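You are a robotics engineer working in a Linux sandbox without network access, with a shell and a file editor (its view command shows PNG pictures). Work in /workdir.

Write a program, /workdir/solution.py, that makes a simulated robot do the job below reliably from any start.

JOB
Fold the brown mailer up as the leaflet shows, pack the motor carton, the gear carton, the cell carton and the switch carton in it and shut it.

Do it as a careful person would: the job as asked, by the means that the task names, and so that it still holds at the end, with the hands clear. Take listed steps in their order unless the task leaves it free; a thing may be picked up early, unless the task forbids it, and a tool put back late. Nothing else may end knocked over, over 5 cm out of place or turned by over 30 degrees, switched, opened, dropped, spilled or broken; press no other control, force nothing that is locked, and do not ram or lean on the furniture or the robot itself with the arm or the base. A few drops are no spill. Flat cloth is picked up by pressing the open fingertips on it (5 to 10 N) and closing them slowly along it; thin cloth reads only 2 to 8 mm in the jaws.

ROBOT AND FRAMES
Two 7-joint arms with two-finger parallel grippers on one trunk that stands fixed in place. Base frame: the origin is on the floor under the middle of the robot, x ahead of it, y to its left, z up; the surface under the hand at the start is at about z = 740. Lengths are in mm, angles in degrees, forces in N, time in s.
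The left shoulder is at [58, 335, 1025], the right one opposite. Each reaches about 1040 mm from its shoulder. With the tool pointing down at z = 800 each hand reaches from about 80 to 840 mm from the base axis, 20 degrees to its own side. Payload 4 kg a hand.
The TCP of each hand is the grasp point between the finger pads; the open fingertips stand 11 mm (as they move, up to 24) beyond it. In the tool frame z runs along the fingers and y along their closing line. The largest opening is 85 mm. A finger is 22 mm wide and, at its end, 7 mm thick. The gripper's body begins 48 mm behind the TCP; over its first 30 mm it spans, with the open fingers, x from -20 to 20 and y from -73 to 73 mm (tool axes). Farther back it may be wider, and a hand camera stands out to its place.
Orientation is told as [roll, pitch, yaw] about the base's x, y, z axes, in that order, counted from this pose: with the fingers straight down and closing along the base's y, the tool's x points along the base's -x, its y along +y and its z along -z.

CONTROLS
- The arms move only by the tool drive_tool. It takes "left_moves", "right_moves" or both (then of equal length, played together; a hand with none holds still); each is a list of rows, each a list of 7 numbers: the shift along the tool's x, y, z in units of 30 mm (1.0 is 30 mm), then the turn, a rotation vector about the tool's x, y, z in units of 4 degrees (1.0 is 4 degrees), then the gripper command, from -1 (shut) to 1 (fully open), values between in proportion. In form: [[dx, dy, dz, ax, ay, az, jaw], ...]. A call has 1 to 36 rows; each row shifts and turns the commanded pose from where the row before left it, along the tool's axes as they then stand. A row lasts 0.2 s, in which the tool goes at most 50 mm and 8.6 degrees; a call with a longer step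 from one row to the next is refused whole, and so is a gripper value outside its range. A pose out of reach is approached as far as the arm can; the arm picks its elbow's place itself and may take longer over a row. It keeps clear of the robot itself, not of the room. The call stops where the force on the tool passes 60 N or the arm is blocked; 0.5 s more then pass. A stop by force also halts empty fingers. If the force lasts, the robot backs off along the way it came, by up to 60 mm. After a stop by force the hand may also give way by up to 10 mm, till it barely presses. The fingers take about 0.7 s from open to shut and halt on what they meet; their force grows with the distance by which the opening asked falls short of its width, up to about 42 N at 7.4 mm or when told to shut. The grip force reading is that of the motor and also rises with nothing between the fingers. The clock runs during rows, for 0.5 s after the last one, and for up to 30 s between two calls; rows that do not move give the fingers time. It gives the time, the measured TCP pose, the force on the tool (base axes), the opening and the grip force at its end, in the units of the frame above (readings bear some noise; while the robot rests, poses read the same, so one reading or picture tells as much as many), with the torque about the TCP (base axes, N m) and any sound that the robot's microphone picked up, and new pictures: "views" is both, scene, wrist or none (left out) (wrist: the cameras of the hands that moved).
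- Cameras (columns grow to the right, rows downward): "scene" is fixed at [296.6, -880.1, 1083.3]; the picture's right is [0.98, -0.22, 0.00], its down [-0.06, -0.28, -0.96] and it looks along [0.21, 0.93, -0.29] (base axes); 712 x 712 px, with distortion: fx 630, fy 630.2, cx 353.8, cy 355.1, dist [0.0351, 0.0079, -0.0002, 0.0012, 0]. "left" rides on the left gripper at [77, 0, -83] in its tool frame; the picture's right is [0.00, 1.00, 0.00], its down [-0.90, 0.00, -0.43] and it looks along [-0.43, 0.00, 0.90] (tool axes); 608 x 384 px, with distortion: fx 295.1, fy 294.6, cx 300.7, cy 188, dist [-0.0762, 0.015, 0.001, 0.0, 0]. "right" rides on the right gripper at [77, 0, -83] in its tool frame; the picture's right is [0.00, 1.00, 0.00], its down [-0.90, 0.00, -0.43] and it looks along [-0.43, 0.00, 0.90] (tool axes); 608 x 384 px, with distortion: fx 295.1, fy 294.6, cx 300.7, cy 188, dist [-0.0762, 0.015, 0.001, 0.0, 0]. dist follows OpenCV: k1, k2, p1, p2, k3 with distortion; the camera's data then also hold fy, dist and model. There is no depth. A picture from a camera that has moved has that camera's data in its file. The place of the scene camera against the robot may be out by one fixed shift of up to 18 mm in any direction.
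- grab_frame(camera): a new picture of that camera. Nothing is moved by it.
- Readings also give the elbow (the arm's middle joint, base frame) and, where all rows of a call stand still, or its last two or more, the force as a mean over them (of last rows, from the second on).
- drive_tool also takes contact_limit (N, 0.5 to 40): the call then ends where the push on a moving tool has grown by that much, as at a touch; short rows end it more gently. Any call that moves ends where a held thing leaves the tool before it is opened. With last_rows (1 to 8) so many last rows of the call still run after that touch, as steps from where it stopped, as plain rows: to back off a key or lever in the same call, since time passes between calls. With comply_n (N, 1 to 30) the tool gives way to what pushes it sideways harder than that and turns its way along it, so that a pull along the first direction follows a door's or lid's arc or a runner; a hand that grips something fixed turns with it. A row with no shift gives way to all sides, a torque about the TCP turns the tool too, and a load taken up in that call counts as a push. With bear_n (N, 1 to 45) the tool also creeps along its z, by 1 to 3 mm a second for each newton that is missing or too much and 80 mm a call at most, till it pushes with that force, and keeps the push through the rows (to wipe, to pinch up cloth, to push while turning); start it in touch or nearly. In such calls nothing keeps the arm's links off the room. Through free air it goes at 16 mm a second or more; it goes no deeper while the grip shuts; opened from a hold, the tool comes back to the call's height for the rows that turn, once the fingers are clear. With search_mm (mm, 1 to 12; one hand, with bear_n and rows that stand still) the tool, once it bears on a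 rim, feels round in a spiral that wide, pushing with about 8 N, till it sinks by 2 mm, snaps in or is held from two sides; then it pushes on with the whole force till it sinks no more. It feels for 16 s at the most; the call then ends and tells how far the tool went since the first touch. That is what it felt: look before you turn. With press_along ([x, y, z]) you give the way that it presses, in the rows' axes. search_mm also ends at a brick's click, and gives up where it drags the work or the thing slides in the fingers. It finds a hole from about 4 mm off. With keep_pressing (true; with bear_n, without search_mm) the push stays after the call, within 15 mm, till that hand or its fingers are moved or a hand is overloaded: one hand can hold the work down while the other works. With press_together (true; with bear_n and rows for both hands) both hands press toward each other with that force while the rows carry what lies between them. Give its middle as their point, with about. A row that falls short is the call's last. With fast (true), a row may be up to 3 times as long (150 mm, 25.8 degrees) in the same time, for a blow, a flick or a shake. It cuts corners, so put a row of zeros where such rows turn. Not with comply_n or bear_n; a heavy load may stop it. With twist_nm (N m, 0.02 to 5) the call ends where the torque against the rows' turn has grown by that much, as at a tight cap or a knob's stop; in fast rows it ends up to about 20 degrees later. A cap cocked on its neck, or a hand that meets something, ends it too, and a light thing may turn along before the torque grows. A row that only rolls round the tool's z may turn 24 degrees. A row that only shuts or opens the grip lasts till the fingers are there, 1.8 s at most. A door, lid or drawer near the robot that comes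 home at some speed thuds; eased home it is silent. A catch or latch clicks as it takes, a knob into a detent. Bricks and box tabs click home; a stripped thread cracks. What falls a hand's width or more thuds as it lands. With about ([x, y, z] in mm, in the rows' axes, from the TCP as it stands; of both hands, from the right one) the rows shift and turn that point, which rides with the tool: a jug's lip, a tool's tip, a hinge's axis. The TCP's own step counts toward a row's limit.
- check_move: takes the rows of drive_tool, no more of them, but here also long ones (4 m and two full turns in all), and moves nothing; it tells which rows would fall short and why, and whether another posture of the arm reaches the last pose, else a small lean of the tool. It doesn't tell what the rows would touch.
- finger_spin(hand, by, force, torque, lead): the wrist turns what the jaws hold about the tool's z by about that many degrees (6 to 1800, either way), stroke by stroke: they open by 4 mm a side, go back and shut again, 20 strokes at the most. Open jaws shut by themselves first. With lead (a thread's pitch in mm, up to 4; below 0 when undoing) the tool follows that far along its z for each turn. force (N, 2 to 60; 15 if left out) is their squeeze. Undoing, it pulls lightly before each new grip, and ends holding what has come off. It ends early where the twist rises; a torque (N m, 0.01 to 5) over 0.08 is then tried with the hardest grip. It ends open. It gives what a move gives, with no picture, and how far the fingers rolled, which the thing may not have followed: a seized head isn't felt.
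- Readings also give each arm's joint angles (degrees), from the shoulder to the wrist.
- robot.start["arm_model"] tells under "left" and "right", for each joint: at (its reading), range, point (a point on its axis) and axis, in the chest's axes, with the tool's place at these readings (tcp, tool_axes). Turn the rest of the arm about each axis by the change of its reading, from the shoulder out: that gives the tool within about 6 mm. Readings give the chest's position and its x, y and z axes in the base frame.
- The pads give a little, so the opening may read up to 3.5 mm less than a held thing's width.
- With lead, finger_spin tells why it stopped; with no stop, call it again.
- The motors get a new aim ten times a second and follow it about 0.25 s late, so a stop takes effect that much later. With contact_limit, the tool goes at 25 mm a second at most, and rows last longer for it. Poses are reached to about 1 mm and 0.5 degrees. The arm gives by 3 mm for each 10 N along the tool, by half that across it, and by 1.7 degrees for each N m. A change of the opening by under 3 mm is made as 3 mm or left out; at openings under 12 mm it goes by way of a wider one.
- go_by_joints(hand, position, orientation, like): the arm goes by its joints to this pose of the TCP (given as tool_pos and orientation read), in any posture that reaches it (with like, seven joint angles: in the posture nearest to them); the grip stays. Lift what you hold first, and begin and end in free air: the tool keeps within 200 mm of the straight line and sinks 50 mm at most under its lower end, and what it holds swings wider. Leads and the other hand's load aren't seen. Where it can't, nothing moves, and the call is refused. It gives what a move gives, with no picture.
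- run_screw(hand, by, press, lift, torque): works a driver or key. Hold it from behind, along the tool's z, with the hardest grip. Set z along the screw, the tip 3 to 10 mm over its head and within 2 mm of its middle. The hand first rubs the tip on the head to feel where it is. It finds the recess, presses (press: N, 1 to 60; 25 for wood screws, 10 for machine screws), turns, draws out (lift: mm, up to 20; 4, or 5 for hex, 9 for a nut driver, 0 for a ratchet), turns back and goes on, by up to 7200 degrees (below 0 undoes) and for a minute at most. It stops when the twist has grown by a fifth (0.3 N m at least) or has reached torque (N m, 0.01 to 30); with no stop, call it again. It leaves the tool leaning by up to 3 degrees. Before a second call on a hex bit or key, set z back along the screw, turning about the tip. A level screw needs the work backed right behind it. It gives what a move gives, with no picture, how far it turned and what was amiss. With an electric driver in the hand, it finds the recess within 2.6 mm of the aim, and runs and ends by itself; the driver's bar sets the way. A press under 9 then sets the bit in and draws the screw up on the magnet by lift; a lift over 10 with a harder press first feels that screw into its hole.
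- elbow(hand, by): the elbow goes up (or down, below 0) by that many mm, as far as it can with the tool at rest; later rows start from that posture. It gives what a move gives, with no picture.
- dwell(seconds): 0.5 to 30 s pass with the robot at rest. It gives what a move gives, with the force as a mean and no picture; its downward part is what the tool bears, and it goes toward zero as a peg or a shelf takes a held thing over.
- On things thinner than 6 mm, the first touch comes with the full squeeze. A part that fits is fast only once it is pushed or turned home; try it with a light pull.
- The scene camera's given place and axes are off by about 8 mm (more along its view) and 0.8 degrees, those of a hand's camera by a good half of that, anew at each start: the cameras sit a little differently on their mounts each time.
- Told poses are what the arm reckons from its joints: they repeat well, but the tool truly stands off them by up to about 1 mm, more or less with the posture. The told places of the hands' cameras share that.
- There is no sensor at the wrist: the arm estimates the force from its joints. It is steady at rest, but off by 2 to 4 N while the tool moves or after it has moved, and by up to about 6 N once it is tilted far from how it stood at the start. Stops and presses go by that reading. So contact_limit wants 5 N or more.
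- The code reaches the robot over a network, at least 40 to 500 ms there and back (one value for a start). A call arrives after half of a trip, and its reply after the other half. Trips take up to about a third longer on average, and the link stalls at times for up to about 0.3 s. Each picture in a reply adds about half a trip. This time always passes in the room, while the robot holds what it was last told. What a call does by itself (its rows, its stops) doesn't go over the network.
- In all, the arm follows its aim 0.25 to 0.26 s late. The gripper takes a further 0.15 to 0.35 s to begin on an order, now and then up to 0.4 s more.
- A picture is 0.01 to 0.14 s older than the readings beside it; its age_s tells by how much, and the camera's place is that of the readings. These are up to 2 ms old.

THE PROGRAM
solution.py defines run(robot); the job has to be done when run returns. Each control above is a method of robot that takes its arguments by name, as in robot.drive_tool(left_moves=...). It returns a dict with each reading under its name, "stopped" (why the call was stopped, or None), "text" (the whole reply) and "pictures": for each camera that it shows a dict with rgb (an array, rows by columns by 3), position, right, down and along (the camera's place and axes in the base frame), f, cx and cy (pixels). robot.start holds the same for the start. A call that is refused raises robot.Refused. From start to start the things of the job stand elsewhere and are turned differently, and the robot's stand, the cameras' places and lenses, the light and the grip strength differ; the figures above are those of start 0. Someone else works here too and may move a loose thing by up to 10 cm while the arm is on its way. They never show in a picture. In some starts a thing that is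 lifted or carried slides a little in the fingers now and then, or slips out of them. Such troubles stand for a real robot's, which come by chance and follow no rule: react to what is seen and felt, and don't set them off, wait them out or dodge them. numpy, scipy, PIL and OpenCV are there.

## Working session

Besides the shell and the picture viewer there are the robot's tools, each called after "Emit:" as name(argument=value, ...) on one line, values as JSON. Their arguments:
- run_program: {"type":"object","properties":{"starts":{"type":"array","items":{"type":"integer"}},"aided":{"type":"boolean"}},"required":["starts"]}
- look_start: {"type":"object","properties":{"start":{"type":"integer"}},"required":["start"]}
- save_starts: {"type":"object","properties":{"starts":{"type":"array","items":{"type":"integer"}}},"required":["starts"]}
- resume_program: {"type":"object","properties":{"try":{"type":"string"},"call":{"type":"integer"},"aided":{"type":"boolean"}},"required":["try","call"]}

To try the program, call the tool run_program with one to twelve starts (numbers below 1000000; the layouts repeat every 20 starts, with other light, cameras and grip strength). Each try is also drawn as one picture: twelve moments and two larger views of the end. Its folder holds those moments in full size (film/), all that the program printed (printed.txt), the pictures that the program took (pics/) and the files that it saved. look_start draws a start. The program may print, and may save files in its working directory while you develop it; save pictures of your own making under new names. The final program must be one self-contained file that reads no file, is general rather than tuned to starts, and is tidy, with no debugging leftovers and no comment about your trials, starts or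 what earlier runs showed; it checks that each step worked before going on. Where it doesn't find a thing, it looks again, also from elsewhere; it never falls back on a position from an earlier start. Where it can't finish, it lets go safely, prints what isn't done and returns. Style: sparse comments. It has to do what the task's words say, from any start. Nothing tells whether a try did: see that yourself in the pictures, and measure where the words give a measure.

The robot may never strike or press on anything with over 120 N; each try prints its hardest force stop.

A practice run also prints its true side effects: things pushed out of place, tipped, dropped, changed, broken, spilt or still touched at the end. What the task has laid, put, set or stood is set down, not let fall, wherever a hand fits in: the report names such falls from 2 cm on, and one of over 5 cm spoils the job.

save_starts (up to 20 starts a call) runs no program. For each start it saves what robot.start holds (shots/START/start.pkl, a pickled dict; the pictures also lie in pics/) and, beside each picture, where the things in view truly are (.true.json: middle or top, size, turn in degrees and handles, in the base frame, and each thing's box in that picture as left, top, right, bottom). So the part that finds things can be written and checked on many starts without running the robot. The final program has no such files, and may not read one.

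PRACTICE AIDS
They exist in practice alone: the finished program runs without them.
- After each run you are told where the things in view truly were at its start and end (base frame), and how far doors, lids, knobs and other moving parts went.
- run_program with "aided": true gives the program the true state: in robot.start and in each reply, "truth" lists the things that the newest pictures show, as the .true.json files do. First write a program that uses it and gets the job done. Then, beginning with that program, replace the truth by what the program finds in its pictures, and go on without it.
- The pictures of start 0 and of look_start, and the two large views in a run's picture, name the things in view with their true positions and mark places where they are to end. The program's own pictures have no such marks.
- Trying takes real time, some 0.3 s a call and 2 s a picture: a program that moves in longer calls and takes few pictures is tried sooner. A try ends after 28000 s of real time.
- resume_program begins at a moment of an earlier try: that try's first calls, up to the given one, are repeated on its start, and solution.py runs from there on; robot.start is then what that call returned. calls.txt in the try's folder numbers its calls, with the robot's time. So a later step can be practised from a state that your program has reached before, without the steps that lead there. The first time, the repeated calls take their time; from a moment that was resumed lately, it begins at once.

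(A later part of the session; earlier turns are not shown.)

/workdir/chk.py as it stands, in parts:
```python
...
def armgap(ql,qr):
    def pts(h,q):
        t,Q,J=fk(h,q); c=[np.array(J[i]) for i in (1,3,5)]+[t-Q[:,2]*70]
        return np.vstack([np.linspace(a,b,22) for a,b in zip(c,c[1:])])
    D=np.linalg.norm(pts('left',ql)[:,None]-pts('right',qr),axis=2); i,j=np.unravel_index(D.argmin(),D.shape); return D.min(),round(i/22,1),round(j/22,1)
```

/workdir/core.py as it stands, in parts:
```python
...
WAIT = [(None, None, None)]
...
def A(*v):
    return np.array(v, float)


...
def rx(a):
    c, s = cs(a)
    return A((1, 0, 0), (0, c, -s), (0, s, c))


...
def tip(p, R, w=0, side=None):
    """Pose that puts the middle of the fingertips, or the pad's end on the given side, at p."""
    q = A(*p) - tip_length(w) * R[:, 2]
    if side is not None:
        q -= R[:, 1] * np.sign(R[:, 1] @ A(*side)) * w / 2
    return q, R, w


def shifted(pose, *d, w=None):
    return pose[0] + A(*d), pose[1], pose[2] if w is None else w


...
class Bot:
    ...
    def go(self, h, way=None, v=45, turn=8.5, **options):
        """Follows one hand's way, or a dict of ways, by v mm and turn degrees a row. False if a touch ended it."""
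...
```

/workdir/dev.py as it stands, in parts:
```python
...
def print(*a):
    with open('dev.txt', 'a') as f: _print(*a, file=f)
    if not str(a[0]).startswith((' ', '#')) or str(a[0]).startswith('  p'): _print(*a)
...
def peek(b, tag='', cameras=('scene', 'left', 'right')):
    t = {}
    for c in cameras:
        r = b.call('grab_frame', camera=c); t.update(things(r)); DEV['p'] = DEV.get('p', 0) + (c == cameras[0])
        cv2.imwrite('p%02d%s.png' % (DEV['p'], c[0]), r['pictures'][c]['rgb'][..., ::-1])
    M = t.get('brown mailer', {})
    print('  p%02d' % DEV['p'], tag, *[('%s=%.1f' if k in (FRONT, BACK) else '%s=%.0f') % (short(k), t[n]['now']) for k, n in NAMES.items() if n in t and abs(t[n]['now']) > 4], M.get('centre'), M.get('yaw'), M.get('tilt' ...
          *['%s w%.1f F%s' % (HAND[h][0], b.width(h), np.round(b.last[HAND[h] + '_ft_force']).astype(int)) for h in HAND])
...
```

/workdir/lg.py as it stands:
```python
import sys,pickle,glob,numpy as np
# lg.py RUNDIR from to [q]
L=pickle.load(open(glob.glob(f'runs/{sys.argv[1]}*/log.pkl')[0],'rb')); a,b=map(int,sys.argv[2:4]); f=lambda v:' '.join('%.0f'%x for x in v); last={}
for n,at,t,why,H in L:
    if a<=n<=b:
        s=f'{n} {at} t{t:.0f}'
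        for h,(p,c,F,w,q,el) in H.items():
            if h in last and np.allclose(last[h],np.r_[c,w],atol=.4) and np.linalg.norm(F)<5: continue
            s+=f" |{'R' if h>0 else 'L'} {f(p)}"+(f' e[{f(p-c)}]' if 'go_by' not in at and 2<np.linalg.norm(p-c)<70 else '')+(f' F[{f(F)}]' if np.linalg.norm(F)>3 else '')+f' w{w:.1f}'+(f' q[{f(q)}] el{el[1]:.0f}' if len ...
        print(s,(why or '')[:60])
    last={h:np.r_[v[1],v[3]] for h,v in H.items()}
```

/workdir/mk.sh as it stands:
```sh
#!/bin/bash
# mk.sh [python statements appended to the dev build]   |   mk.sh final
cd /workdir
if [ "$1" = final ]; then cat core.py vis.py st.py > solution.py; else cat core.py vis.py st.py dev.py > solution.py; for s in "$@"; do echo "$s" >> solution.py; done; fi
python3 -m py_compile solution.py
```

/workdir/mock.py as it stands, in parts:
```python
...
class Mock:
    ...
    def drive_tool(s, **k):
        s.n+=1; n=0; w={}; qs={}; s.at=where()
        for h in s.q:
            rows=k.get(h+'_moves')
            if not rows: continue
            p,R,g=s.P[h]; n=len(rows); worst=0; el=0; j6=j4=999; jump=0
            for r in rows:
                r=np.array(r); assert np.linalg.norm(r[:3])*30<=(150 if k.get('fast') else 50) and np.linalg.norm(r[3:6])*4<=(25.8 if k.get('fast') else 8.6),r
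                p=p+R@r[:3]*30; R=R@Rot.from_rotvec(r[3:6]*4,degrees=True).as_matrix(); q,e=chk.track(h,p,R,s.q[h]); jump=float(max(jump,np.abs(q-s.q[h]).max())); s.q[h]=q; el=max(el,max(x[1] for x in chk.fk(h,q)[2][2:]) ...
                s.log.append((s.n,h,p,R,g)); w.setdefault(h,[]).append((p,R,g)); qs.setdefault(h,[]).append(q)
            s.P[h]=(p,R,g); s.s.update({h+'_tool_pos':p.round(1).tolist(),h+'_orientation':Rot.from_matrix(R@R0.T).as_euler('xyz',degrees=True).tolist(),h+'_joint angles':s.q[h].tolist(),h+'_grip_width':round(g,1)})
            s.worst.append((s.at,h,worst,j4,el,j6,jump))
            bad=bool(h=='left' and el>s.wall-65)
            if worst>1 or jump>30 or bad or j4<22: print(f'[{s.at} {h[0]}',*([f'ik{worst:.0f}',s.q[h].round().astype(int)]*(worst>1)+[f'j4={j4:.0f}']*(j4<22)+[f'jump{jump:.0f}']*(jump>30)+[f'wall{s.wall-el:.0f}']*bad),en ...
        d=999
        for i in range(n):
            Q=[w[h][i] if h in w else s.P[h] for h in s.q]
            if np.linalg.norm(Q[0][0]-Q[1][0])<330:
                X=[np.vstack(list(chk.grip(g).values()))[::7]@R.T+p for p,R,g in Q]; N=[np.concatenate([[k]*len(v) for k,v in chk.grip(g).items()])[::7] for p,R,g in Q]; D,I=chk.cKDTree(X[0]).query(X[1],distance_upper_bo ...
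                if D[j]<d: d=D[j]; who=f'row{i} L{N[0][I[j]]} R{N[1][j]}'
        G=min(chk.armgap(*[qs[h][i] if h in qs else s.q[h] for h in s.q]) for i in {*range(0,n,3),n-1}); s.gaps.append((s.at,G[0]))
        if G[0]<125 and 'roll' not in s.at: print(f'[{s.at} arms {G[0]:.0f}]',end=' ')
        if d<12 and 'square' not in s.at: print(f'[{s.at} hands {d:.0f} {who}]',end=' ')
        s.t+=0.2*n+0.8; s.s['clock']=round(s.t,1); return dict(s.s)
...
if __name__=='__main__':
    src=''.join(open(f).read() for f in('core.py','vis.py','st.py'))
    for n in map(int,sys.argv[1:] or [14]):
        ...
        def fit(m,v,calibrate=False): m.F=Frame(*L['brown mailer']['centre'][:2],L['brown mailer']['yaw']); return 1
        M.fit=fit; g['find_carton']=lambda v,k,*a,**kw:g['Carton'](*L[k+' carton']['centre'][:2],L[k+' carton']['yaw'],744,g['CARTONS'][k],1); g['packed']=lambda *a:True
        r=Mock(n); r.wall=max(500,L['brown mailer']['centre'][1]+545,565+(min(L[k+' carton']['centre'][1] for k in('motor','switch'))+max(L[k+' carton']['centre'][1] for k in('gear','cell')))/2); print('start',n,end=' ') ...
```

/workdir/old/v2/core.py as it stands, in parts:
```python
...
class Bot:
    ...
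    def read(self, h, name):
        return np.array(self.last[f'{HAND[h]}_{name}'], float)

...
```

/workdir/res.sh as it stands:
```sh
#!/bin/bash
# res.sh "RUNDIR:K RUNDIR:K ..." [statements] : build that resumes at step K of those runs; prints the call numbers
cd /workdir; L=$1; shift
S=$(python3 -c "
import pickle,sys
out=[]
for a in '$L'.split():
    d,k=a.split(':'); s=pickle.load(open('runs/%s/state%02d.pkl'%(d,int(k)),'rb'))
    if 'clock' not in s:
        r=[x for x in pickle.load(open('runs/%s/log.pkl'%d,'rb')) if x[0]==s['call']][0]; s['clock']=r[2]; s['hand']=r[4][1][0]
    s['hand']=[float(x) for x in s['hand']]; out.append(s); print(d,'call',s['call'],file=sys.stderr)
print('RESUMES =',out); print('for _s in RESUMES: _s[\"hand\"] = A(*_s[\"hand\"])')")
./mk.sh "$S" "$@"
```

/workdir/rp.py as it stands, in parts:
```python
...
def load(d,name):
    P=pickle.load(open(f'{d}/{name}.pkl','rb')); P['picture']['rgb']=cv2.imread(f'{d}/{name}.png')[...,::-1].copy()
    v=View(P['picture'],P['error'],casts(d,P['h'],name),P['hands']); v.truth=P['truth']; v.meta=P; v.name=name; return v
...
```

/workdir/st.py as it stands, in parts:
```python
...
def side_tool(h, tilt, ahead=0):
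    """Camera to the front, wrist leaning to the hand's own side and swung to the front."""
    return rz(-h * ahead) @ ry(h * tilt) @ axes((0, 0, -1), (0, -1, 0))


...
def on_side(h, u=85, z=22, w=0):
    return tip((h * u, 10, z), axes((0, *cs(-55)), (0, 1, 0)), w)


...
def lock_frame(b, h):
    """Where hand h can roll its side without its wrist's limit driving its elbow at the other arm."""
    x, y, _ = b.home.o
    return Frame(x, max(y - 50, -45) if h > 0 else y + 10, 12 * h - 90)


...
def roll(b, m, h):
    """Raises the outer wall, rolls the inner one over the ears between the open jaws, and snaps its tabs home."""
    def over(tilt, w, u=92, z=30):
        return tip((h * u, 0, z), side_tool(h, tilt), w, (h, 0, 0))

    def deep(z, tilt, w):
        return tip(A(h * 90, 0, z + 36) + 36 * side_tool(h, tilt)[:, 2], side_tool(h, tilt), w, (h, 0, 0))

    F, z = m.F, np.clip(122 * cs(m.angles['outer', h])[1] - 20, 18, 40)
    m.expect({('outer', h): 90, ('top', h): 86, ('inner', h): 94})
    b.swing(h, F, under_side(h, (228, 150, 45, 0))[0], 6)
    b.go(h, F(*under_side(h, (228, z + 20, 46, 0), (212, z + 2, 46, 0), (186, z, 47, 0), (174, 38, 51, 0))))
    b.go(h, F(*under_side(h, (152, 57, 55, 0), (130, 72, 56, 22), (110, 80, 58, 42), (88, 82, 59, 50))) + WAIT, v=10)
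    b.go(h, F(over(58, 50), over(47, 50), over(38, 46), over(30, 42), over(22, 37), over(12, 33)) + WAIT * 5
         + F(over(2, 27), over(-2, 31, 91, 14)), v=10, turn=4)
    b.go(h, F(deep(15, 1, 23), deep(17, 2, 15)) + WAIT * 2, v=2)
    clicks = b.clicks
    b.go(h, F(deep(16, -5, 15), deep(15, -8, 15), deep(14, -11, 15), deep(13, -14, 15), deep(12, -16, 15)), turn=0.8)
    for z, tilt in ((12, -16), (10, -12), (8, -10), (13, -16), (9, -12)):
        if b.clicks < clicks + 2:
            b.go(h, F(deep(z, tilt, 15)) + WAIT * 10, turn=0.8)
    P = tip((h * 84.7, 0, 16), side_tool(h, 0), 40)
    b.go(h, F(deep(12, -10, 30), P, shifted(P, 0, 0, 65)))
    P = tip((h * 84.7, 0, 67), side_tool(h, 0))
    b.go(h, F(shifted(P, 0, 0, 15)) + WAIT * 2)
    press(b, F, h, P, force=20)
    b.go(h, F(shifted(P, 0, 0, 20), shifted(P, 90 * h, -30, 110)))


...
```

```bash
cd /workdir && cat runs/062*/printed.txt; cat runs/062*/dev.txt; cat chk.py | head -80; nproc
```

```text
  p01 swept rbe=90 rfe=90 row=90 rwt=66 riw=114 lbe=89 lfe=89 low=39 [486.0, 23.0, 742.0] -77.0 1 r w18.8 F[-1  3  6] l w3.2 F[ 0 -3  0]
  p02 leaned rbe=90 rfe=90 row=90 rwt=57 riw=119 lbe=89 lfe=89 low=39 [488.0, 23.0, 743.0] -77.0 1 r w15.2 F[-1  3  1] l w2.8 F[ 0 -1  2]
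  p [84.2, 62.8, 61.7, 127.6, -139.9, 32.8, -89.2] [107.0, 44.0, 1212.1]
  p03 narrow rbe=90 rfe=90 row=90 rwt=58 riw=120 lbe=89 lfe=88 low=39 [488.0, 23.0, 743.0] -77.0 1 r w11.2 F[-1  3  1] l w2.8 F[ 1 -1  2]
  p04 down15 [86.  13.2 33.7] rbe=90 rfe=90 row=90 rwt=74 riw=106 lbe=89 lfe=89 low=39 [487.0, 24.0, 741.0] -77.0  r w11.2 F[-2  3 14] l w3.2 F[ 0 -4  1]
  p05 down30 [85.9 13.3 32. ] bw=90.7 rbe=90 rfe=90 row=90 rwt=83 riw=97 lbe=89 lfe=89 low=39 [487.0, 24.0, 741.0] -77.0  r w11.6 F[-5  2 30] l w3.2 F[ 1 -2  2]
  p06 opened bw=90.6 rbe=90 rfe=90 row=90 rwt=88 riw=92 lbe=86 lfe=80 low=34 [487.0, 24.0, 742.0] -77.0  r w11.6 F[-4  1 31] l w28.1 F[-1 -1  2]
end t 484.7 calls 178 clicks 2
  p01 swept rbe=90 rfe=90 row=90 rwt=66 riw=114 lbe=89 lfe=89 low=39 [486.0, 23.0, 742.0] -77.0 1 r w18.8 F[-1  3  6] l w3.2 F[ 0 -3  0]
  p02 leaned rbe=90 rfe=90 row=90 rwt=57 riw=119 lbe=89 lfe=89 low=39 [488.0, 23.0, 743.0] -77.0 1 r w15.2 F[-1  3  1] l w2.8 F[ 0 -1  2]
  p [84.2, 62.8, 61.7, 127.6, -139.9, 32.8, -89.2] [107.0, 44.0, 1212.1]
  p03 narrow rbe=90 rfe=90 row=90 rwt=58 riw=120 lbe=89 lfe=88 low=39 [488.0, 23.0, 743.0] -77.0 1 r w11.2 F[-1  3  1] l w2.8 F[ 1 -1  2]
  p04 down15 [86.  13.2 33.7] rbe=90 rfe=90 row=90 rwt=74 riw=106 lbe=89 lfe=89 low=39 [487.0, 24.0, 741.0] -77.0  r w11.2 F[-2  3 14] l w3.2 F[ 0 -4  1]
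  SOUND 171 step:1263 ['heard: click, click']
  p05 down30 [85.9 13.3 32. ] bw=90.7 rbe=90 rfe=90 row=90 rwt=83 riw=97 lbe=89 lfe=89 low=39 [487.0, 24.0, 741.0] -77.0  r w11.6 F[-5  2 30] l w3.2 F[ 1 -2  2]
  p06 opened bw=90.6 rbe=90 rfe=90 row=90 rwt=88 riw=92 lbe=86 lfe=80 low=34 [487.0, 24.0, 742.0] -77.0  r w11.6 F[-4  1 31] l w28.1 F[-1 -1  2]
import numpy as np, pickle, cv2
from scipy.spatial.transform import Rotation as Rot
from scipy.spatial import cKDTree
from scipy.optimize import least_squares
from lib import A, rx, ry, rz, R0
AM = pickle.load(open('/workdir/shots/14/start.pkl','rb'))['arm_model']; CH = A(0,0,1024.8)
def fk(h, q):
    m = AM[h]; R = np.eye(3); t = np.zeros(3); pts=[]
    for i in range(7):
        p = np.array(m['point'][i]); pts.append(R@p+t+CH)
        Q = Rot.from_rotvec(np.array(m['axis'][i])*np.radians(q[i]-m['at'][i])).as_matrix()
        t = t + R@(p-Q@p); R = R@Q
    return R@np.array(m['tcp'])+t+CH, R@np.array(m['tool_axes']).T, pts
def ik(h, p, R, q0=None, margin=3):
    m = AM[h]; q0 = np.array(m['at'] if q0 is None else q0, float); rg = np.array(m['range']); lo, hi = rg[:,0]+margin, rg[:,1]-margin
    q0 = np.clip(q0, lo+.1, hi-.1)
    def f(q):
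        a, B, _ = fk(h, q); return np.r_[a-p, Rot.from_matrix(R.T@B).as_rotvec()*200, (q-q0)*0.01]
    r = least_squares(f, q0, bounds=(lo,hi), max_nfev=60)
    return r.x, np.linalg.norm(r.fun[:6])
def prism(poly, x0, x1, s=2.5):
    poly = cv2.convexHull(np.array(poly,np.float32))[:,0].astype(float); out=[]
    for a,b in zip(poly, np.roll(poly,-1,0)):
        for t in np.linspace(0,1,int(np.linalg.norm(b-a)/s)+2)[:-1]:
            for x in np.linspace(x0,x1,int((x1-x0)/s)+2): out.append((x,*(a+(b-a)*t)))
    lo,hi=poly.min(0),poly.max(0)
    for y in np.arange(lo[0],hi[0],s*1.5):
        for z in np.arange(lo[1],hi[1],s*1.5):
            if cv2.pointPolygonTest(poly.astype(np.float32),(float(y),float(z)),False)>=0: out+= [(x0,y,z),(x1,y,z)]
    return np.array(out)
circ=lambda c,r:[(c[0]+r*np.cos(t),c[1]+r*np.sin(t)) for t in np.linspace(0,6.283,9)[:-1]]
rect=lambda a,b,c,d:[(a,c),(b,c),(b,d),(a,d)]
def cyl(r,z0,z1,s=4): return np.array([(r*np.cos(t),r*np.sin(t),z) for t in np.arange(0,6.283,s/r) for z in np.arange(z0,z1+.1,s)])
_G={}
def tiplen(w):
    return 60.9+np.sqrt(57.5**2-(w/2+7.5-13.2)**2)+44.5-138.4
def grip(w):
    w=round(w)
    if w in _G: return _G[w]
    h=w/2; yj=h+7.5; th=np.arccos((yj-13.2)/57.5); zj=60.9+57.5*np.sin(th); d=th-np.radians(49.9)
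    de=(30.6+31.5*np.cos(d)+3.8*np.sin(d),54.9+31.5*np.sin(d)-3.8*np.cos(d))
    P={'pad':prism([(h,zj+44.5),(h+6,zj+44.5),(h+13,zj+39),(h+14,zj+7),(h,zj+7)],-11,11,2),
       'link':np.vstack([prism(circ((yj,zj),6)+circ((yj+18,zj-6.5),6)+circ(de,7)+circ((30.6,54.9),7),-14,14),prism(circ((13.2,60.9),6)+circ((yj,zj),6),-19.5,19.5)])}
    for k in P: P[k]=np.vstack([P[k],P[k]*[1,-1,1]])
    P['base']=np.vstack([prism(rect(-38,38,45,75),-24,24,3),cyl(38,0,55)]); P['wrist']=np.vstack([cyl(46,-170,0,6),prism(rect(-45,45,-35,-10),0,78,6)])
    P['cam']=np.vstack([prism(rect(-22,22,25,66),58,102,4),prism(rect(-8,8,10,40),35,70,4)]); P['box']=prism(rect(-20,20,22,68),-57,-33,3)
    _G[w]={k:v-[0,0,138.4] for k,v in P.items()}; return _G[w]
def T(R=np.eye(3),t=(0,0,0)):
    M=np.eye(4); M[:3,:3]=R; M[:3,3]=t; return M
def hinge(p,ax,a):
    R=Rot.from_rotvec(np.array(ax,float)*np.radians(a)).as_matrix(); p=np.array(p,float); return T(R,p-R@p)
def panels(J, base=np.eye(4)):
    g=lambda k:J.get(k,0); F=base@T(t=(0,0,1.4)); P={'floor':(F,rect(-88,88,-56.5,56.5))}
    f=F@hinge((0,-56.5,0),(-1,0,0),g('f')); b=F@hinge((0,56.5,0),(1,0,0),g('b')); l=b@hinge((0,114.7,0),(1,0,0),g('l'))
    P['f']=(f,rect(-85,85,-113.5,-56.5)); P['b']=(b,rect(-85,85,56.5,114.7)); P['l']=(l,rect(-77.2,77.2,114.7,224.4))
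    P['t']=(l@hinge((0,224.4,0),(1,0,0),g('t')),rect(-73,73,224.4,275.5))
    for s,n in((1,'R'),(-1,'L')):
        m=lambda q:[(s*a,c) for a,c in q]; ear=[(85,58.5),(139,58.5),(139,98),(112,112),(85,113)]
        P['fe'+n]=(f@hinge((85*s,0,0),(0,-s,0),g('fe'+n)),m([(a,-c) for a,c in ear])); P['be'+n]=(b@hinge((85*s,0,0),(0,-s,0),g('be'+n)),m(ear))
        P['w'+n]=(l@hinge((77.2*s,0,0),(0,-s,0),g('w'+n)),m([(77.2,117),(100,130),(115,147),(127,168),(127,203),(77.2,220)]))
        o=F@hinge((88.2*s,0,0),(0,-s,0),g('o'+n)); t=o@hinge((146.2*s,0,0),(0,-s,0),g('p'+n)); i=t@hinge((153.1*s,0,0),(0,-s,0),g('i'+n))
        P['o'+n]=(o,m(rect(88.2,146.2,-58,58))); P['p'+n]=(t,m(rect(146.2,153.1,-55.5,55.5))); P['i'+n]=(i,m([(153.1,-55.5),(210,-52),(210,52),(153.1,55.5)]))
    return P
def pdist(X,M,poly):
    Y=(X-M[:3,3])@M[:3,:3]; poly=np.array(poly,float); c=poly.mean(0); d=np.full(len(Y),-1e9)
    for a,b in zip(poly,np.roll(poly,-1,0)):
        n=A(b[1]-a[1],a[0]-b[0]); n/=np.linalg.norm(n); n*=np.sign(n@(a-c)); d=np.maximum(d,(Y[:,:2]-a)@n)
    e=np.abs(Y[:,2])-1.4
    return np.where((d<0)&(e<0),np.maximum(d,e),np.hypot(np.maximum(d,0),np.maximum(e,0))).min()
def clear(p,R,w,P,lim=10,skip=(),other=None,table=True):
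    out=[]
    for k,X in grip(w).items():
        X=X@R.T+p
        if table and X[:,2].min()<lim: out.append(f'{k}-table {X[:,2].min():.0f}')
        for n,(M,poly) in P.items():
            if (k,n) in skip: continue
            d=pdist(X,M,poly)
            if d<lim: out.append(f'{k}-{n} {d:.0f}')
    if other is not None:
        X=np.vstack(list(grip(w).values()))[::3]@R.T+p; Y=np.vstack(list(grip(other[2]).values()))[::3]@other[1].T+other[0]
2
```

```bash
cd /workdir && for d in runs/046* runs/047* runs/057*; do echo -n "$d: "; grep SOUND $d/dev.txt | grep -v tuck | sed -e "s/  SOUND//" -e "s/heard: //g" | tr '\n' ';' ; echo; done; grep -n "clicks\|def roll" runs/047_start65/*.py 2>/dev/null | head; ls runs/047_start65 | head -20
```

```text
runs/046_start51:  114 roll:782 ['click, click']; 135 roll:782 ['click, click'];
runs/046_start52:  114 roll:782 ['click, click']; 135 roll:782 ['click, click'];
runs/046_start53:  159 roll:782 ['click, click']; 180 roll:782 ['click, click'];
runs/046_start55:  114 roll:782 ['click, click']; 135 roll:782 ['click, click'];
runs/046_start56:  114 roll:782 ['click, click']; 137 roll:782 ['click, click'];
runs/046_start57:  114 roll:782 ['click, click']; 135 roll:782 ['click, click'];
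runs/046_start58:  114 roll:782 ['click, click']; 135 roll:782 ['click, click'];
runs/046_start59:  121 roll:782 ['click, click']; 143 roll:782 ['click, click'];
runs/046_start66:  114 roll:782 ['click, click']; 135 roll:782 ['click, click'];
runs/046_start67:  114 roll:782 ['click, click']; 135 roll:782 ['click, click'];
runs/047_start60:  111 roll:783 ['click, click']; 132 roll:783 ['click, click'];
runs/047_start61:  112 roll:786 ['click, click']; 133 roll:783 ['click, click'];
runs/047_start62:  112 roll:783 ['click, click']; 133 roll:783 ['click, click'];
runs/047_start63:  111 roll:783 ['click, click']; 133 roll:786 ['click, click'];
runs/047_start64:  111 roll:783 ['click, click']; 132 roll:783 ['click, click'];
runs/047_start65:  111 roll:783 ['click, click']; 132 roll:783 ['click, click'];
runs/047_start68:  111 roll:783 ['click, click']; 132 roll:783 ['click, click'];
runs/047_start69:  111 roll:783 ['click, click']; 132 roll:783 ['click, click'];
runs/047_start70: 
runs/047_start73:  111 roll:783 ['click, click']; 133 roll:783 ['click, click'];
runs/047_start74:  111 roll:783 ['click, click']; 132 roll:783 ['click, click'];
runs/047_start79:  111 roll:783 ['click, click']; 132 roll:783 ['click, click'];
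runs/057_start106:  113 roll:799 ['click, click'];
runs/057_start91:  113 roll:799 ['click, click'];
runs/057_start92:  114 roll:799 ['click, click'];
runs/057_start93:  124 roll:807 ['click, click'];
runs/057_start94:  114 roll:799 ['click, click'];
runs/057_start95:  124 roll:807 ['click, click'];
runs/057_start96:  113 roll:799 ['click, click'];
runs/057_start97: 
runs/057_start98:  113 roll:799 ['click, click'];
runs/057_start99:  114 roll:799 ['click, click'];
108:        self.robot, self.last, self.clicks, self.views = robot, robot.start, 0, []
119:        self.clicks += ''.join(re.findall('heard.*', self.last['text'])).count('click')
766:def roll(b, m, h):
782:    clicks = b.clicks
785:        if b.clicks < clicks + 2:
1188:        _print('end t', DEV['b'].last['clock'], 'calls', DEV['calls'], 'clicks', DEV['b'].clicks); pickle.dump(DEV['log'], open('log.pkl', 'wb'))
calls.txt
dev.txt
film
film.png
log.pkl
pics
printed.txt
s003.pkl
s007.pkl
s009.pkl
s011.pkl
s013.pkl
s015.pkl
s017.pkl
s021.pkl
s023.pkl
s027.pkl
s029.pkl
s033.pkl
s035.pkl
```

```bash
cd /workdir && cat runs/058_start86/dev.txt | head -40; cat runs/058_start86/calls.txt | tail -80 | cut -c1-150
```

```text
#4 lock_first1 call 90 t 261.9
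  p01 clamped fw=92.4 bw=88.9 lbe=90 lfe=90 low=39 [484.0, 25.0, 742.0] -78.0  r w65.2 F[-1  0  0] l w2.8 F[-1 -1  1]
  v501 483 25 -77.2 ag 0.96 err [0.5 0.3] -0.2 tilt 0 l=-3/-1 lbe=71/71 lfe=76 low=38 fw=60 bw=80 rbe=37 rfe=80/76 row=46 rwt=44/44 riw=76/64
  p02 clamped fw=87.8 bw=89.8 riw=50 lbe=90 lfe=90 low=39 [484.0, 25.0, 742.0] -78.0  r w65.2 F[-1  0 -1] l w2.8 F[-1  1  1]
  SOUND 156 roll:802 ['heard: click, click']
  v503 484 26 -77.4 ag 0.93 err [ 0.9 -0.4] 0.6 tilt 0 l=-1/-1 lbe=71/85 lfe=76 low=36 fw=88 bw=89 rbe=83 rfe=81 row=90/90 rwt=84/79 riw=94/100
89 258.9 s grab_frame
90 261.9 s drive_tool
91 265.6 s go_by_joints
92 267.2 s drive_tool
93 269.2 s drive_tool
94 271.3 s drive_tool
95 273.4 s go_by_joints
96 274.7 s drive_tool
97 276.1 s drive_tool
98 278.9 s drive_tool
99 281.1 s drive_tool
100 284.1 s drive_tool
101 293.8 s go_by_joints
102 295.2 s drive_tool
103 297.2 s drive_tool
104 298.3 s drive_tool
105 299.4 s drive_tool
106 299.5 s grab_frame
107 299.7 s grab_frame
108 309.8 s go_by_joints
109 311.7 s drive_tool
110 314.5 s drive_tool
111 321.0 s drive_tool
112 323.5 s drive_tool
113 324.3 s drive_tool
114 330.4 s drive_tool
115 333.2 s drive_tool
116 337.4 s drive_tool
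117 341.6 s drive_tool
118 342.5 s drive_tool
119 346.7 s drive_tool
120 350.4 s drive_tool
121 352.2 s drive_tool
122 353.4 s drive_tool
123 354.6 s drive_tool
124 355.8 s drive_tool
125 357.2 s drive_tool
126 359.5 s drive_tool
127 371.7 s go_by_joints
128 385.2 s go_by_joints
129 388.3 s drive_tool
130 388.4 s grab_frame
131 388.6 s grab_frame
132 391.6 s drive_tool
133 399.0 s go_by_joints
134 400.5 s drive_tool
135 402.6 s drive_tool
136 404.6 s drive_tool
137 406.8 s go_by_joints
138 408.1 s drive_tool
139 409.3 s drive_tool
140 411.8 s drive_tool
141 413.5 s drive_tool
142 415.7 s drive_tool
143 423.8 s go_by_joints
144 425.2 s drive_tool
145 427.6 s drive_tool
146 428.9 s drive_tool
147 429.9 s drive_tool
148 430.0 s grab_frame
149 430.2 s grab_frame
150 440.3 s go_by_joints
151 442.2 s drive_tool
152 445.0 s drive_tool
153 451.1 s drive_tool
154 453.3 s drive_tool
155 459.2 s drive_tool
156 462.1 s drive_tool
157 463.9 s drive_tool
158 465.1 s drive_tool
159 466.1 s drive_tool
160 467.4 s drive_tool
161 469.0 s drive_tool
162 471.2 s drive_tool
163 483.4 s go_by_joints
164 496.2 s go_by_joints
165 499.2 s drive_tool
166 499.4 s grab_frame
167 499.6 s grab_frame
168 502.7 s drive_tool
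```

```bash
cd /workdir && cp st.py old/st_062.py && python3 - <<'E'
s=open('st.py').read()
old=s[s.index("    for z, tilt in ((12, -16), (10, -12)"):s.index("    P = tip((h * 84.7, 0, 67), side_tool(h, 0))")]
new='''    for z, tilt in ((12, -16), (10, -12)):
        if b.clicks < clicks + 2:
            b.go(h, F(deep(z, tilt, 15)) + WAIT * 10, turn=0.8)
    if b.clicks < clicks + 2:
        press_with_palm(b, F, h, clicks + 2)
    else:
        b.go(h, F(deep(12, -10, 30)))
    P = tip((h * 84.7, 0, 16), side_tool(h, 0), 40)
    b.go(h, F(P, shifted(P, 0, 0, 65)))
'''
s=s.replace(old,new)
s=s.replace('''def roll(b, m, h):
''','''def press_with_palm(b, F, h, clicks):
    """Leans the jaws along the rolled wall, so that the palm bears on its top while they keep it closed."""
    def leaning(lean, z, w):
        return A(h * 84.7, lean / 3, z), rx(lean) @ side_tool(h, 0), w

    b.go(h, F(leaning(0, 42, 15), leaning(21, 44, 15), leaning(42, 47, 15), leaning(42, 47, 11)) + WAIT * 3, turn=4)
    for force in (30, 36, 42):
        if b.clicks < clicks:
            b.go(h, WAIT * 12, bear_n=force, press_along=(-b.pose[h][1][2]).tolist())
    b.go(h, F(leaning(42, 47, 11), leaning(42, 47, 24), leaning(21, 46, 30)), turn=6)


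def roll(b, m, h):
''')
open('st.py','w').write(s)
m=open('mock.py').read()
m=m.replace("g['packed']=lambda *a:True","g['packed']=lambda *a:True; g['Grip'].neighbour=lambda s:None; M.refine=lambda *a:None")
m=m.replace("src=''.join(open(f).read() for f in('core.py','vis.py','st.py'))","src=''.join(open(f).read() for f in('core.py','vis.py','st.py')).replace('68 < F.local','0 < F.local').replace('[2] < 75','[2] < 175').replace('except Exception as why','except Failed as why')")
open('mock.py','w').write(m)
E
time python3 mock.py 0 6 13 17 2>&1 | cut -c1-1500
```

```text
start 0 [press_with_palm:787 arms 44] [press_with_palm:790 arms 84] [press_with_palm:790 arms 84] [press_with_palm:790 arms 85] [press_with_palm:791 arms 85] [press_with_palm:787 arms 62] [press_with_palm:790 arms 103] [press_with_palm:790 arms 104] [press_with_palm:790 arms 105] [press_with_palm:791 arms 105] The mailer is folded, packed and shut.
time 659
start 6 [press_with_palm:787 arms 62] [press_with_palm:790 arms 122] [press_with_palm:790 arms 123] [press_with_palm:790 arms 124] [press_with_palm:791 arms 124] [press_with_palm:787 arms 51] [press_with_palm:790 arms 65] [press_with_palm:790 arms 65] [press_with_palm:790 arms 65] [press_with_palm:791 arms 65] The mailer is folded, packed and shut.
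time 657
start 13 [press_with_palm:787 arms 45] [press_with_palm:790 arms 84] [press_with_palm:790 arms 84] [press_with_palm:790 arms 85] [press_with_palm:791 arms 85] [press_with_palm:787 arms 62] [press_with_palm:790 arms 103] [press_with_palm:790 arms 104] [press_with_palm:790 arms 104] [press_with_palm:791 arms 104] The mailer is folded, packed and shut.
time 661
start 17 [press_with_palm:787 arms 56] [press_with_palm:790 arms 109] [press_with_palm:790 arms 110] [press_with_palm:790 arms 110] [press_with_palm:791 arms 110] [press_with_palm:787 arms 54] [press_with_palm:790 arms 78] [press_with_palm:790 arms 78] [press_with_palm:790 arms 78] [press_with_palm:791 arms 78] The mailer is folded, packed and shut.
time 661
real	0m44.094s
user	0m43.679s
sys	0m0.155s
```

```bash
cd /workdir && sed -n 80,140p chk.py; python3 lg.py 062 156 178 q; python3 lg.py 058 108 120 q
```

```text
        X=np.vstack(list(grip(w).values()))[::3]@R.T+p; Y=np.vstack(list(grip(other[2]).values()))[::3]@other[1].T+other[0]
        out.append(f'hands {cKDTree(X).query(Y)[0].min():.0f}')
    return ', '.join(out)
def frame(z,x):
    z=np.array(z,float); z/=np.linalg.norm(z); x=np.array(x,float); x-=z*(x@z); x/=np.linalg.norm(x); return np.c_[x,np.cross(z,x),z]
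def world(p,R,C=(480,0),yaw=-90): return A(C[0],C[1],740)+rz(yaw)@p, rz(yaw)@R
cs=lambda a:(np.cos(np.radians(a)),np.sin(np.radians(a)))
def jac(h,q):
    m=AM[h]; R=np.eye(3); t=np.zeros(3); ax=[]; pt=[]
    for i in range(7):
        p=np.array(m['point'][i]); a=np.array(m['axis'][i]); ax.append(R@a); pt.append(R@p+t+CH)
        K=np.array([[0,-a[2],a[1]],[a[2],0,-a[0]],[-a[1],a[0],0]]); th=np.radians(q[i]-m['at'][i]); Q=np.eye(3)+np.sin(th)*K+(1-np.cos(th))*K@K
        t=t+R@(p-Q@p); R=R@Q
    P=R@np.array(m['tcp'])+t+CH; ax=np.array(ax)
    return P,R@np.array(m['tool_axes']).T,np.r_[np.cross(ax,P-np.array(pt)).T,ax.T*200]*np.pi/180
def track(h,p,R,q=None):
    m=AM[h]; q=np.array(m['at'] if q is None else q,float); rg=np.array(m['range']); mid=rg.mean(1); half=(rg[:,1]-rg[:,0])/2
    for it in range(150):
        P,B,J=jac(h,q); e=np.r_[p-P,Rot.from_matrix(R@B.T).as_rotvec()*200]; n=np.linalg.norm(e)
        if n<0.3 and it>8: break
        x=(q-mid)/half; Wt=np.diag(np.maximum(1-x**8,0.002)); Ji=Wt@J.T@np.linalg.inv(J@Wt@J.T+0.05*np.eye(6))
        q=np.clip(q+Ji@(e*min(1,15/max(n,1e-9)))+(np.eye(7)-np.linalg.pinv(J)@J)@(-4*x**7),rg[:,0],rg[:,1])
    return q,n
def armgap(ql,qr):
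    def pts(h,q):
        t,Q,J=fk(h,q); c=[np.array(J[i]) for i in (1,3,5)]+[t-Q[:,2]*70]
        return np.vstack([np.linspace(a,b,22) for a,b in zip(c,c[1:])])
    D=np.linalg.norm(pts('left',ql)[:,None]-pts('right',qr),axis=2); i,j=np.unravel_index(D.argmin(),D.shape); return D.min(),round(i/22,1),round(j/22,1)
159 step:1260 t473 |R 514 -57 784 e[-1 -2 -3] F[-1 3 1] w15.2 q[84 63 62 128 -140 33 -89] el44 |L 464 106 783 w2.8 q[9 62 -62 124 104 80 -146] el282 
163 step:1261 t476 |R 515 -57 784 e[-1 -2 -3] F[-1 3 1] w11.2 q[84 63 62 128 -140 33 -89] el44 
167 step:1263 t479 |R 515 -56 774 e[-1 -1 -13] F[-2 3 14] w11.2 q[84 64 61 127 -141 34 -89] el48 
171 step:1263 t482 |R 515 -56 772 F[-5 2 30] w11.6 q[83 64 60 127 -140 34 -90] el47 
175 step:1265 t485 |R 515 -57 772 F[-4 1 31] w11.6 q[83 64 60 127 -141 34 -89] el47 |L 463 109 784 e[1 -1 2] w28.1 q[9 62 -61 125 104 80 -146] el282 
108 roll:792 t310 
109 roll:793 t312 |R 523 -163 793 w0.0 q[5 58 21 92 -65 79 -116] el-306 
110 roll:794 t314 |R 508 -92 812 F[0 -3 0] w50.0 q[8 58 16 95 -72 80 -115] el-288 
111 roll:795 t321 |R 499 -49 778 w31.2 q[58 53 44 90 -40 54 -170] el-44 
112 roll:797 t324 |R 501 -56 781 w15.9 q[55 51 42 92 -43 54 -165] el-63 stopped in row 8 (right hand): the held thing left the tool;
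113 roll:797 t324 
114 roll:799 t330 |R 502 -57 778 e[0 2 4] F[-2 1 5] w18.8 q[70 63 60 85 -42 64 -173] el22 
115 roll:802 t333 |R 502 -57 778 e[0 2 3] F[-1 2 5] w19.2 q[70 63 60 85 -42 64 -173] el22 
116 roll:802 t337 |R 502 -57 776 e[0 1 3] F[-2 -0 6] w17.2 q[69 63 62 87 -47 64 -169] el21 
117 roll:802 t342 |R 502 -58 772 w15.9 q[68 63 61 88 -48 63 -167] el17 stopped in row 13 (right hand): the held thing left the tool
118 roll:802 t342 
119 roll:802 t347 |R 502 -58 777 F[-1 2 3] w18.4 q[70 63 60 85 -42 64 -173] el22 
120 roll:802 t350 |R 502 -58 773 F[-2 1 3] w16.8 q[69 64 62 87 -47 64 -169] el21 
```

```bash
cd /workdir && python3 - <<'E'
import chk,pickle,glob,numpy as np
ql=[9,62,-62,124,104,80,-146]
print(chk.armgap(ql,[84,63,62,128,-140,33,-89]), chk.armgap(ql,[70,63,60,85,-42,64,-173]))
for d in sorted(glob.glob('runs/046*')):
    L=pickle.load(open(d+'/log.pkl','rb'))
    print(d[5:], [(n,round(chk.armgap(H[-1][4],H[1][4])[0])) for n,at,t,w,H in L if at=='roll:782'])
E
python3 - <<'E'
import sys; sys.path.insert(0,'/workdir'); import os; os.chdir('/workdir')
s=open('mock.py').read().replace("if G[0]<125 and 'roll' not in s.at: print(f'[{s.at} arms {G[0]:.0f}]',end=' ')","if G[0]<125: print(f'[{s.at} arms {G}', s.q['left'].round(), s.q['right'].round(),']')")
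open('w/mock2.py','w').write(s)
E
PYTHONPATH=/workdir python3 w/mock2.py 6 | cut -c1-250
```

```text
(np.float64(129.6302369452394), np.float64(2.0), np.float64(1.6)) (np.float64(111.42927924619741), np.float64(1.8), np.float64(1.5))
046_start51 [(114, 111), (135, 115)]
046_start52 [(114, 115), (135, 110)]
046_start53 [(159, 114), (180, 113)]
046_start55 [(114, 117), (135, 116)]
046_start56 [(114, 137), (115, 125), (116, 115), (137, 115)]
046_start57 [(114, 116), (135, 108)]
046_start58 [(114, 110), (135, 115)]
046_start59 [(121, 114), (142, 153), (143, 116)]
046_start66 [(114, 116), (135, 112)]
046_start67 [(114, 112), (135, 114)]Traceback (most recent call last):
  File "/workdir/w/mock2.py", line 3, in <module>
    import chk
  File "/workdir/chk.py", line 1, in <module>
    import numpy as np, pickle, cv2
ModuleNotFoundError: No module named 'cv2'
```

```bash
cd /workdir && cat > w/e2.py <<'E'
_square = square
def square(b, m, h):
    global square
    square = _square
    m.F = lock_frame(b, h); b.pose[-h] = m.F(on_side(-h))[0]
    peek(b, 'clamped')
PEEK, STOP_AFTER = ('press_with_palm',), 5
_roll = roll
def roll(b, m, h):
    if h < 0:
        class Deaf:
            def __getattr__(s, k): return 0 if k == 'clicks' else getattr(b, k)
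        _roll(Deaf(), m, h)
    else: _roll(b, m, h)
    peek(b, 'rolled')
E
ls runs/058_start86/state* runs/057_start97/state*; grep -n "" runs/057_start97/dev.txt | cut -c1-200 | tail -12; python3 lg.py 057_start97 100 116; ./res.sh "058_start86:4" "$(cat w/e2.py)" "RESUMES[0].update(call=105)"
```

```text
runs/057_start97/state01.pkl
runs/057_start97/state02.pkl
runs/057_start97/state03.pkl
runs/057_start97/state04.pkl
runs/058_start86/state04.pkl
7:#2 crease_side-1 call 46 t 118.7
8:  v011 485 47 -89.5 ag 0.86 err [-0.6  0.3] 0.5 tilt 0 fw=60 bw=73 l=-3/-0 lbe=75/71 lfe=77/76 low=50/49
9:#3 crease_side1 call 68 t 198.4
10:  v013 486 46 -89.8 ag 0.90 err [-0.1 -0.2] 0.2 tilt 0 fw=59 bw=73 l=-5/-0 lbe=66/71 lfe=75 low=45 rbe=67/70 rfe=80 row=50
11:#4 lock_first1 call 90 t 275.8
12:  p01 phi 88.5 fw=91.6 bw=89.0 lbe=90 lfe=90 low=39 [484.0, -5.0, 742.0] -78.0  r w66.1 F[1 1 0] l w2.9 F[ 0 -1 -1]
13:  v015 483 -3 -77.4 ag 0.96 err [-0.4 -0.2] -0.4 tilt 0 l=-3/-1 lbe=71/72 lfe=76 low=39 fw=60 bw=80 rbe=39 rfe=80/76 row=47 rwt=42/41 riw=77/63
14:  p02 phi 90.0 fw=90.0 bw=88.2 riw=50 lbe=90 lfe=90 low=39 [484.0, -5.0, 742.0] -78.0  r w66.1 F[0 1 0] l w2.9 F[ 1  1 -2]
15:  v017 482 -3 -77.4 ag 0.96 err [-0.7 -0.4] -0.4 tilt 0 l=-3/-1 lbe=72/72 lfe=76 low=39 fw=60 bw=80 rbe=38 rfe=79/76 row=47 rwt=41/41 riw=79/65
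16:  p03 phi 88.5 fw=89.1 bw=87.8 riw=54 lbe=90 lfe=90 low=39 [484.0, -4.0, 742.0] -78.0  r w65.5 F[0 1 0] l w2.9 F[ 0 -1 -1]
17:  v019 482 -3 -77.5 ag 0.96 err [-0.9 -0.4] 0.5 tilt 0 l=-3/-1 lbe=73/72 lfe=76 low=39 fw=60 bw=80 rbe=39 rfe=80/76 row=47 rwt=41/41 riw=81/66
18:Not done (it did not work): locking the right side, locking the left side, packing the motor carton, packing the gear carton, packing the cell carton, packing the switch carton, bending the flaps, 
100 square:771 t300 |R 501 -88 812 F[-1 -0 18] w68.0 |L 381 113 897 w50.0 
101 square:773 t310 |R 502 -88 811 F[-1 0 18] w68.0 
102 square:774 t311 |R 502 -88 811 F[-2 0 21] w68.0 |L 462 81 782 w34.0 
103 square:775 t313 |R 502 -88 811 F[-2 0 20] w68.0 |L 462 79 782 w3.2 
104 square:779 t315 |R 494 -111 848 w66.1 stopped in row 3 (right hand): the held thing left the tool;
105 square:779 t316 
108 roll:792 t327 
109 roll:793 t329 |R 524 -193 793 w0.0 
110 roll:794 t333 |R 508 -121 812 w50.8 
111 roll:795 t340 |R 499 -78 777 w32.0 
112 roll:797 t342 |R 501 -85 782 w16.4 
113 roll:799 t348 |R 501 -87 778 e[-0 1 3] F[0 4 4] w18.7 
114 roll:802 t351 |R 501 -87 778 e[-0 2 3] F[0 4 3] w18.7 
115 roll:802 t355 |R 502 -87 776 e[0 0 3] F[0 2 5] w16.4 
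116 roll:802 t358 |R 501 -87 772 F[1 -0 5] w15.7 058_start86 call 90
```

Emit:
resume_program(try="058_start86", call=105, aided=true)

```text
start 86: the program ran to its end; ended at 509 s after 89 calls; force stops 0; side effects: none; picture: runs/063_start86/film.png
truly, at the start (base frame, mm): brown mailer middle [524.0, 138.0, 741.0], turned -69.0 degrees; motor carton middle [551.0, 405.0, 755.0], turned -47.0 degrees; brown mailer inside top [528.0, 139.0, 743.0], turned -69.0 degrees; gear carton middle [529.0, -212.0, 754.0], turned -19.0 degrees; cell carton middle [501.0, -295.0, 753.0], turned -23.0 degrees; switch carton middle [611.0, 470.0, 753.0], turned -43.0 degrees; brown mailer left inner wall middle [460.0, 308.0, 741.0], turned to 0.0 degrees (shut 90.0, open 0.0); brown mailer right front ear middle [483.0, 6.0, 741.0], turned to -0.0 degrees (shut 90.0, open 0.0); brown mailer left wall top middle [471.0, 278.0, 741.0], turned to 0.0 degrees (shut 90.0, open 0.0); brown mailer left outer wall middle [483.0, 248.0, 741.0], turned to -0.0 degrees (shut 90.0, open 0.0); brown mailer left back ear middle [564.0, 270.0, 741.0], turned to 0.0 degrees (shut 90.0, open 0.0); brown mailer right inner wall middle [587.0, -32.0, 741.0], turned to 0.0 degrees (shut 90.0, open 0.0); white kit tray middle [515.0, -253.0, 745.0], turned -19.0 degrees; brown mailer right wall top middle [576.0, -2.0, 741.0], turned to 0.0 degrees (shut 90.0, open 0.0); brown mailer left front ear middle [406.0, 211.0, 741.0], turned to -0.0 degrees (shut 90.0, open 0.0); white kit tray middle [581.0, 437.0, 745.0], turned -43.0 degrees
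truly, at the end (base frame, mm): brown mailer middle [484.0, 76.0, 741.0], turned -90.0 degrees; motor carton middle [551.0, 405.0, 755.0], turned -47.0 degrees; brown mailer inside top [488.0, 76.0, 743.0], turned -90.0 degrees; gear carton middle [529.0, -212.0, 754.0], turned -19.0 degrees; cell carton middle [501.0, -295.0, 753.0], turned -23.0 degrees; switch carton middle [611.0, 470.0, 753.0], turned -43.0 degrees; brown mailer left lid wing middle [543.0, 174.0, 855.0], turned to 0.4 degrees (shut 90.0, open 0.0); brown mailer right lid wing middle [543.0, -23.0, 855.0], turned to -1.3 degrees (shut 90.0, open 0.0); white kit tray middle [515.0, -253.0, 745.0], turned -19.0 degrees; white kit tray middle [581.0, 437.0, 745.0], turned -43.0 degrees; brown mailer tuck flap middle [545.0, 76.0, 935.0], turned to 0.1 degrees (shut 90.0, open 0.0); brown mailer left wall top middle [484.0, 161.0, 799.0], turned to 94.3 degrees (shut 90.0, open 0.0); brown mailer right wall top middle [484.0, -10.0, 799.0], turned to 91.2 degrees (shut 90.0, open 0.0); brown mailer left outer wall middle [484.0, 164.0, 771.0], turned to 89.5 degrees (shut 90.0, open 0.0); brown mailer right outer wall middle [484.0, -13.0, 771.0], turned to 89.5 degrees (shut 90.0, open 0.0); brown mailer left inner wall middle [484.0, 157.0, 770.0], turned to 85.0 degrees (shut 90.0, open 0.0)
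truly, parts that move: brown mailer left inner wall turns from 90 (shut) to 0 (open) degrees: 0 at the start, 0 to 99.9 on the way, 85 at the end; brown mailer right front ear turns from 90 (shut) to 0 (open) degrees: -0 at the start, -0 to 90 on the way, 90 at the end; brown mailer left wall top turns from 90 (shut) to 0 (open) degrees: 0 at the start, 0 to 98.9 on the way, 94.3 at the end; brown mailer left outer wall turns from 90 (shut) to 0 (open) degrees: -0 at the start, -0 to 90.4 on the way, 89.5 at the end; brown mailer left back ear turns from 90 (shut) to 0 (open) degrees: 0 at the start, 0 to 90.1 on the way, 89.5 at the end; brown mailer right inner wall turns from 90 (shut) to 0 (open) degrees: 0 at the start, 0 to 109.5 on the way, 88.1 at the end; brown mailer right wall top turns from 90 (shut) to 0 (open) degrees: 0 at the start, 0 to 93.3 on the way, 91.2 at the end; brown mailer left front ear turns from 90 (shut) to 0 (open) degrees: -0 at the start, -0 to 90.1 on the way, 89.5 at the end
  p01 clamped fw=92.4 bw=88.9 lbe=90 lfe=90 low=39 [484.0, 25.0, 742.0] -78.0  r w65.2 F[-1  0  0] l w2.8 F[-1 -1  1]
  p02 press_with_palm:787 bw=88.5 rbe=90 rfe=90 row=90 rwt=78 riw=102 lbe=90 lfe=90 low=39 [484.0, 25.0, 742.0] -78.0  r w11.2 F[1 0 2] l w2.8 F[ 0 -1  1]
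  p03 press_with_palm:790 bw=88.5 rbe=90 rfe=90 row=90 rwt=92 riw=88 lbe=90 lfe=90 low=39 [484.0, 25.0, 742.0] -78.0  r w11.2 F[-4  0 31] l w2.8 F[ 0 -1  2]
  p04 press_with_palm:791 bw=88.5 rbe=90 rfe=90 row=90 rwt=90 riw=89 lbe=90 lfe=90 low=39 [484.0, 25.0, 742.0] -78.0  r w31.2 F[0 1 1] l w2.8 F[-1 -1  0]
  p05 rolled fw=91.2 bw=88.5 lbe=90 lfe=90 low=39 [484.0, 25.0, 742.0] -78.0  r w0.0 F[ 0  1 -1] l w2.8 F[1 0 1]
  p06 press_with_palm:787 fw=90.5 bw=89.1 rbe=90 row=90 rwt=93 riw=88 lbe=90 lfe=90 low=90 lwt=83 liw=96 [484.0, 85.0, 742.0] -102.0  r w9.6 F[0 0 1] l w11.2 F[1 0 2]
  p07 press_with_palm:790 bw=89.2 row=90 rwt=93 riw=88 lbe=90 lfe=90 low=90 lwt=94 liw=86 [484.0, 85.0, 742.0] -102.0  r w9.6 F[2 1 1] l w11.2 F[-4  0 30]
  p08 press_with_palm:790 bw=89.3 row=90 rwt=92 riw=88 lbe=90 lfe=90 low=90 lwt=95 liw=86 [484.0, 85.0, 742.0] -102.0  r w9.6 F[1 0 1] l w11.2 F[-5  1 36]
  p09 press_with_palm:790 bw=89.3 row=90 rwt=92 riw=88 lbe=90 lfe=90 low=90 lwt=95 liw=86 [484.0, 85.0, 742.0] -102.0  r w9.6 F[4 1 2] l w11.2 F[-6  0 41]
  p10 press_with_palm:791 fw=90.4 bw=89.4 rbe=90 row=90 rwt=92 riw=88 lbe=90 lfe=90 low=90 lwt=94 liw=86 [484.0, 85.0, 742.0] -102.0  r w9.6 F[-1  1  2] l w30.4 F[ 1 -1  2]
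  p11 rolled fw=90.3 bw=89.5 rbe=90 row=90 rwt=92 riw=88 lwt=94 [484.0, 85.0, 742.0] -102.0  r w9.6 F[0 2 1] l w0.0 F[ 1  1 -1]
end t 508.9 calls 194 clicks 4
```

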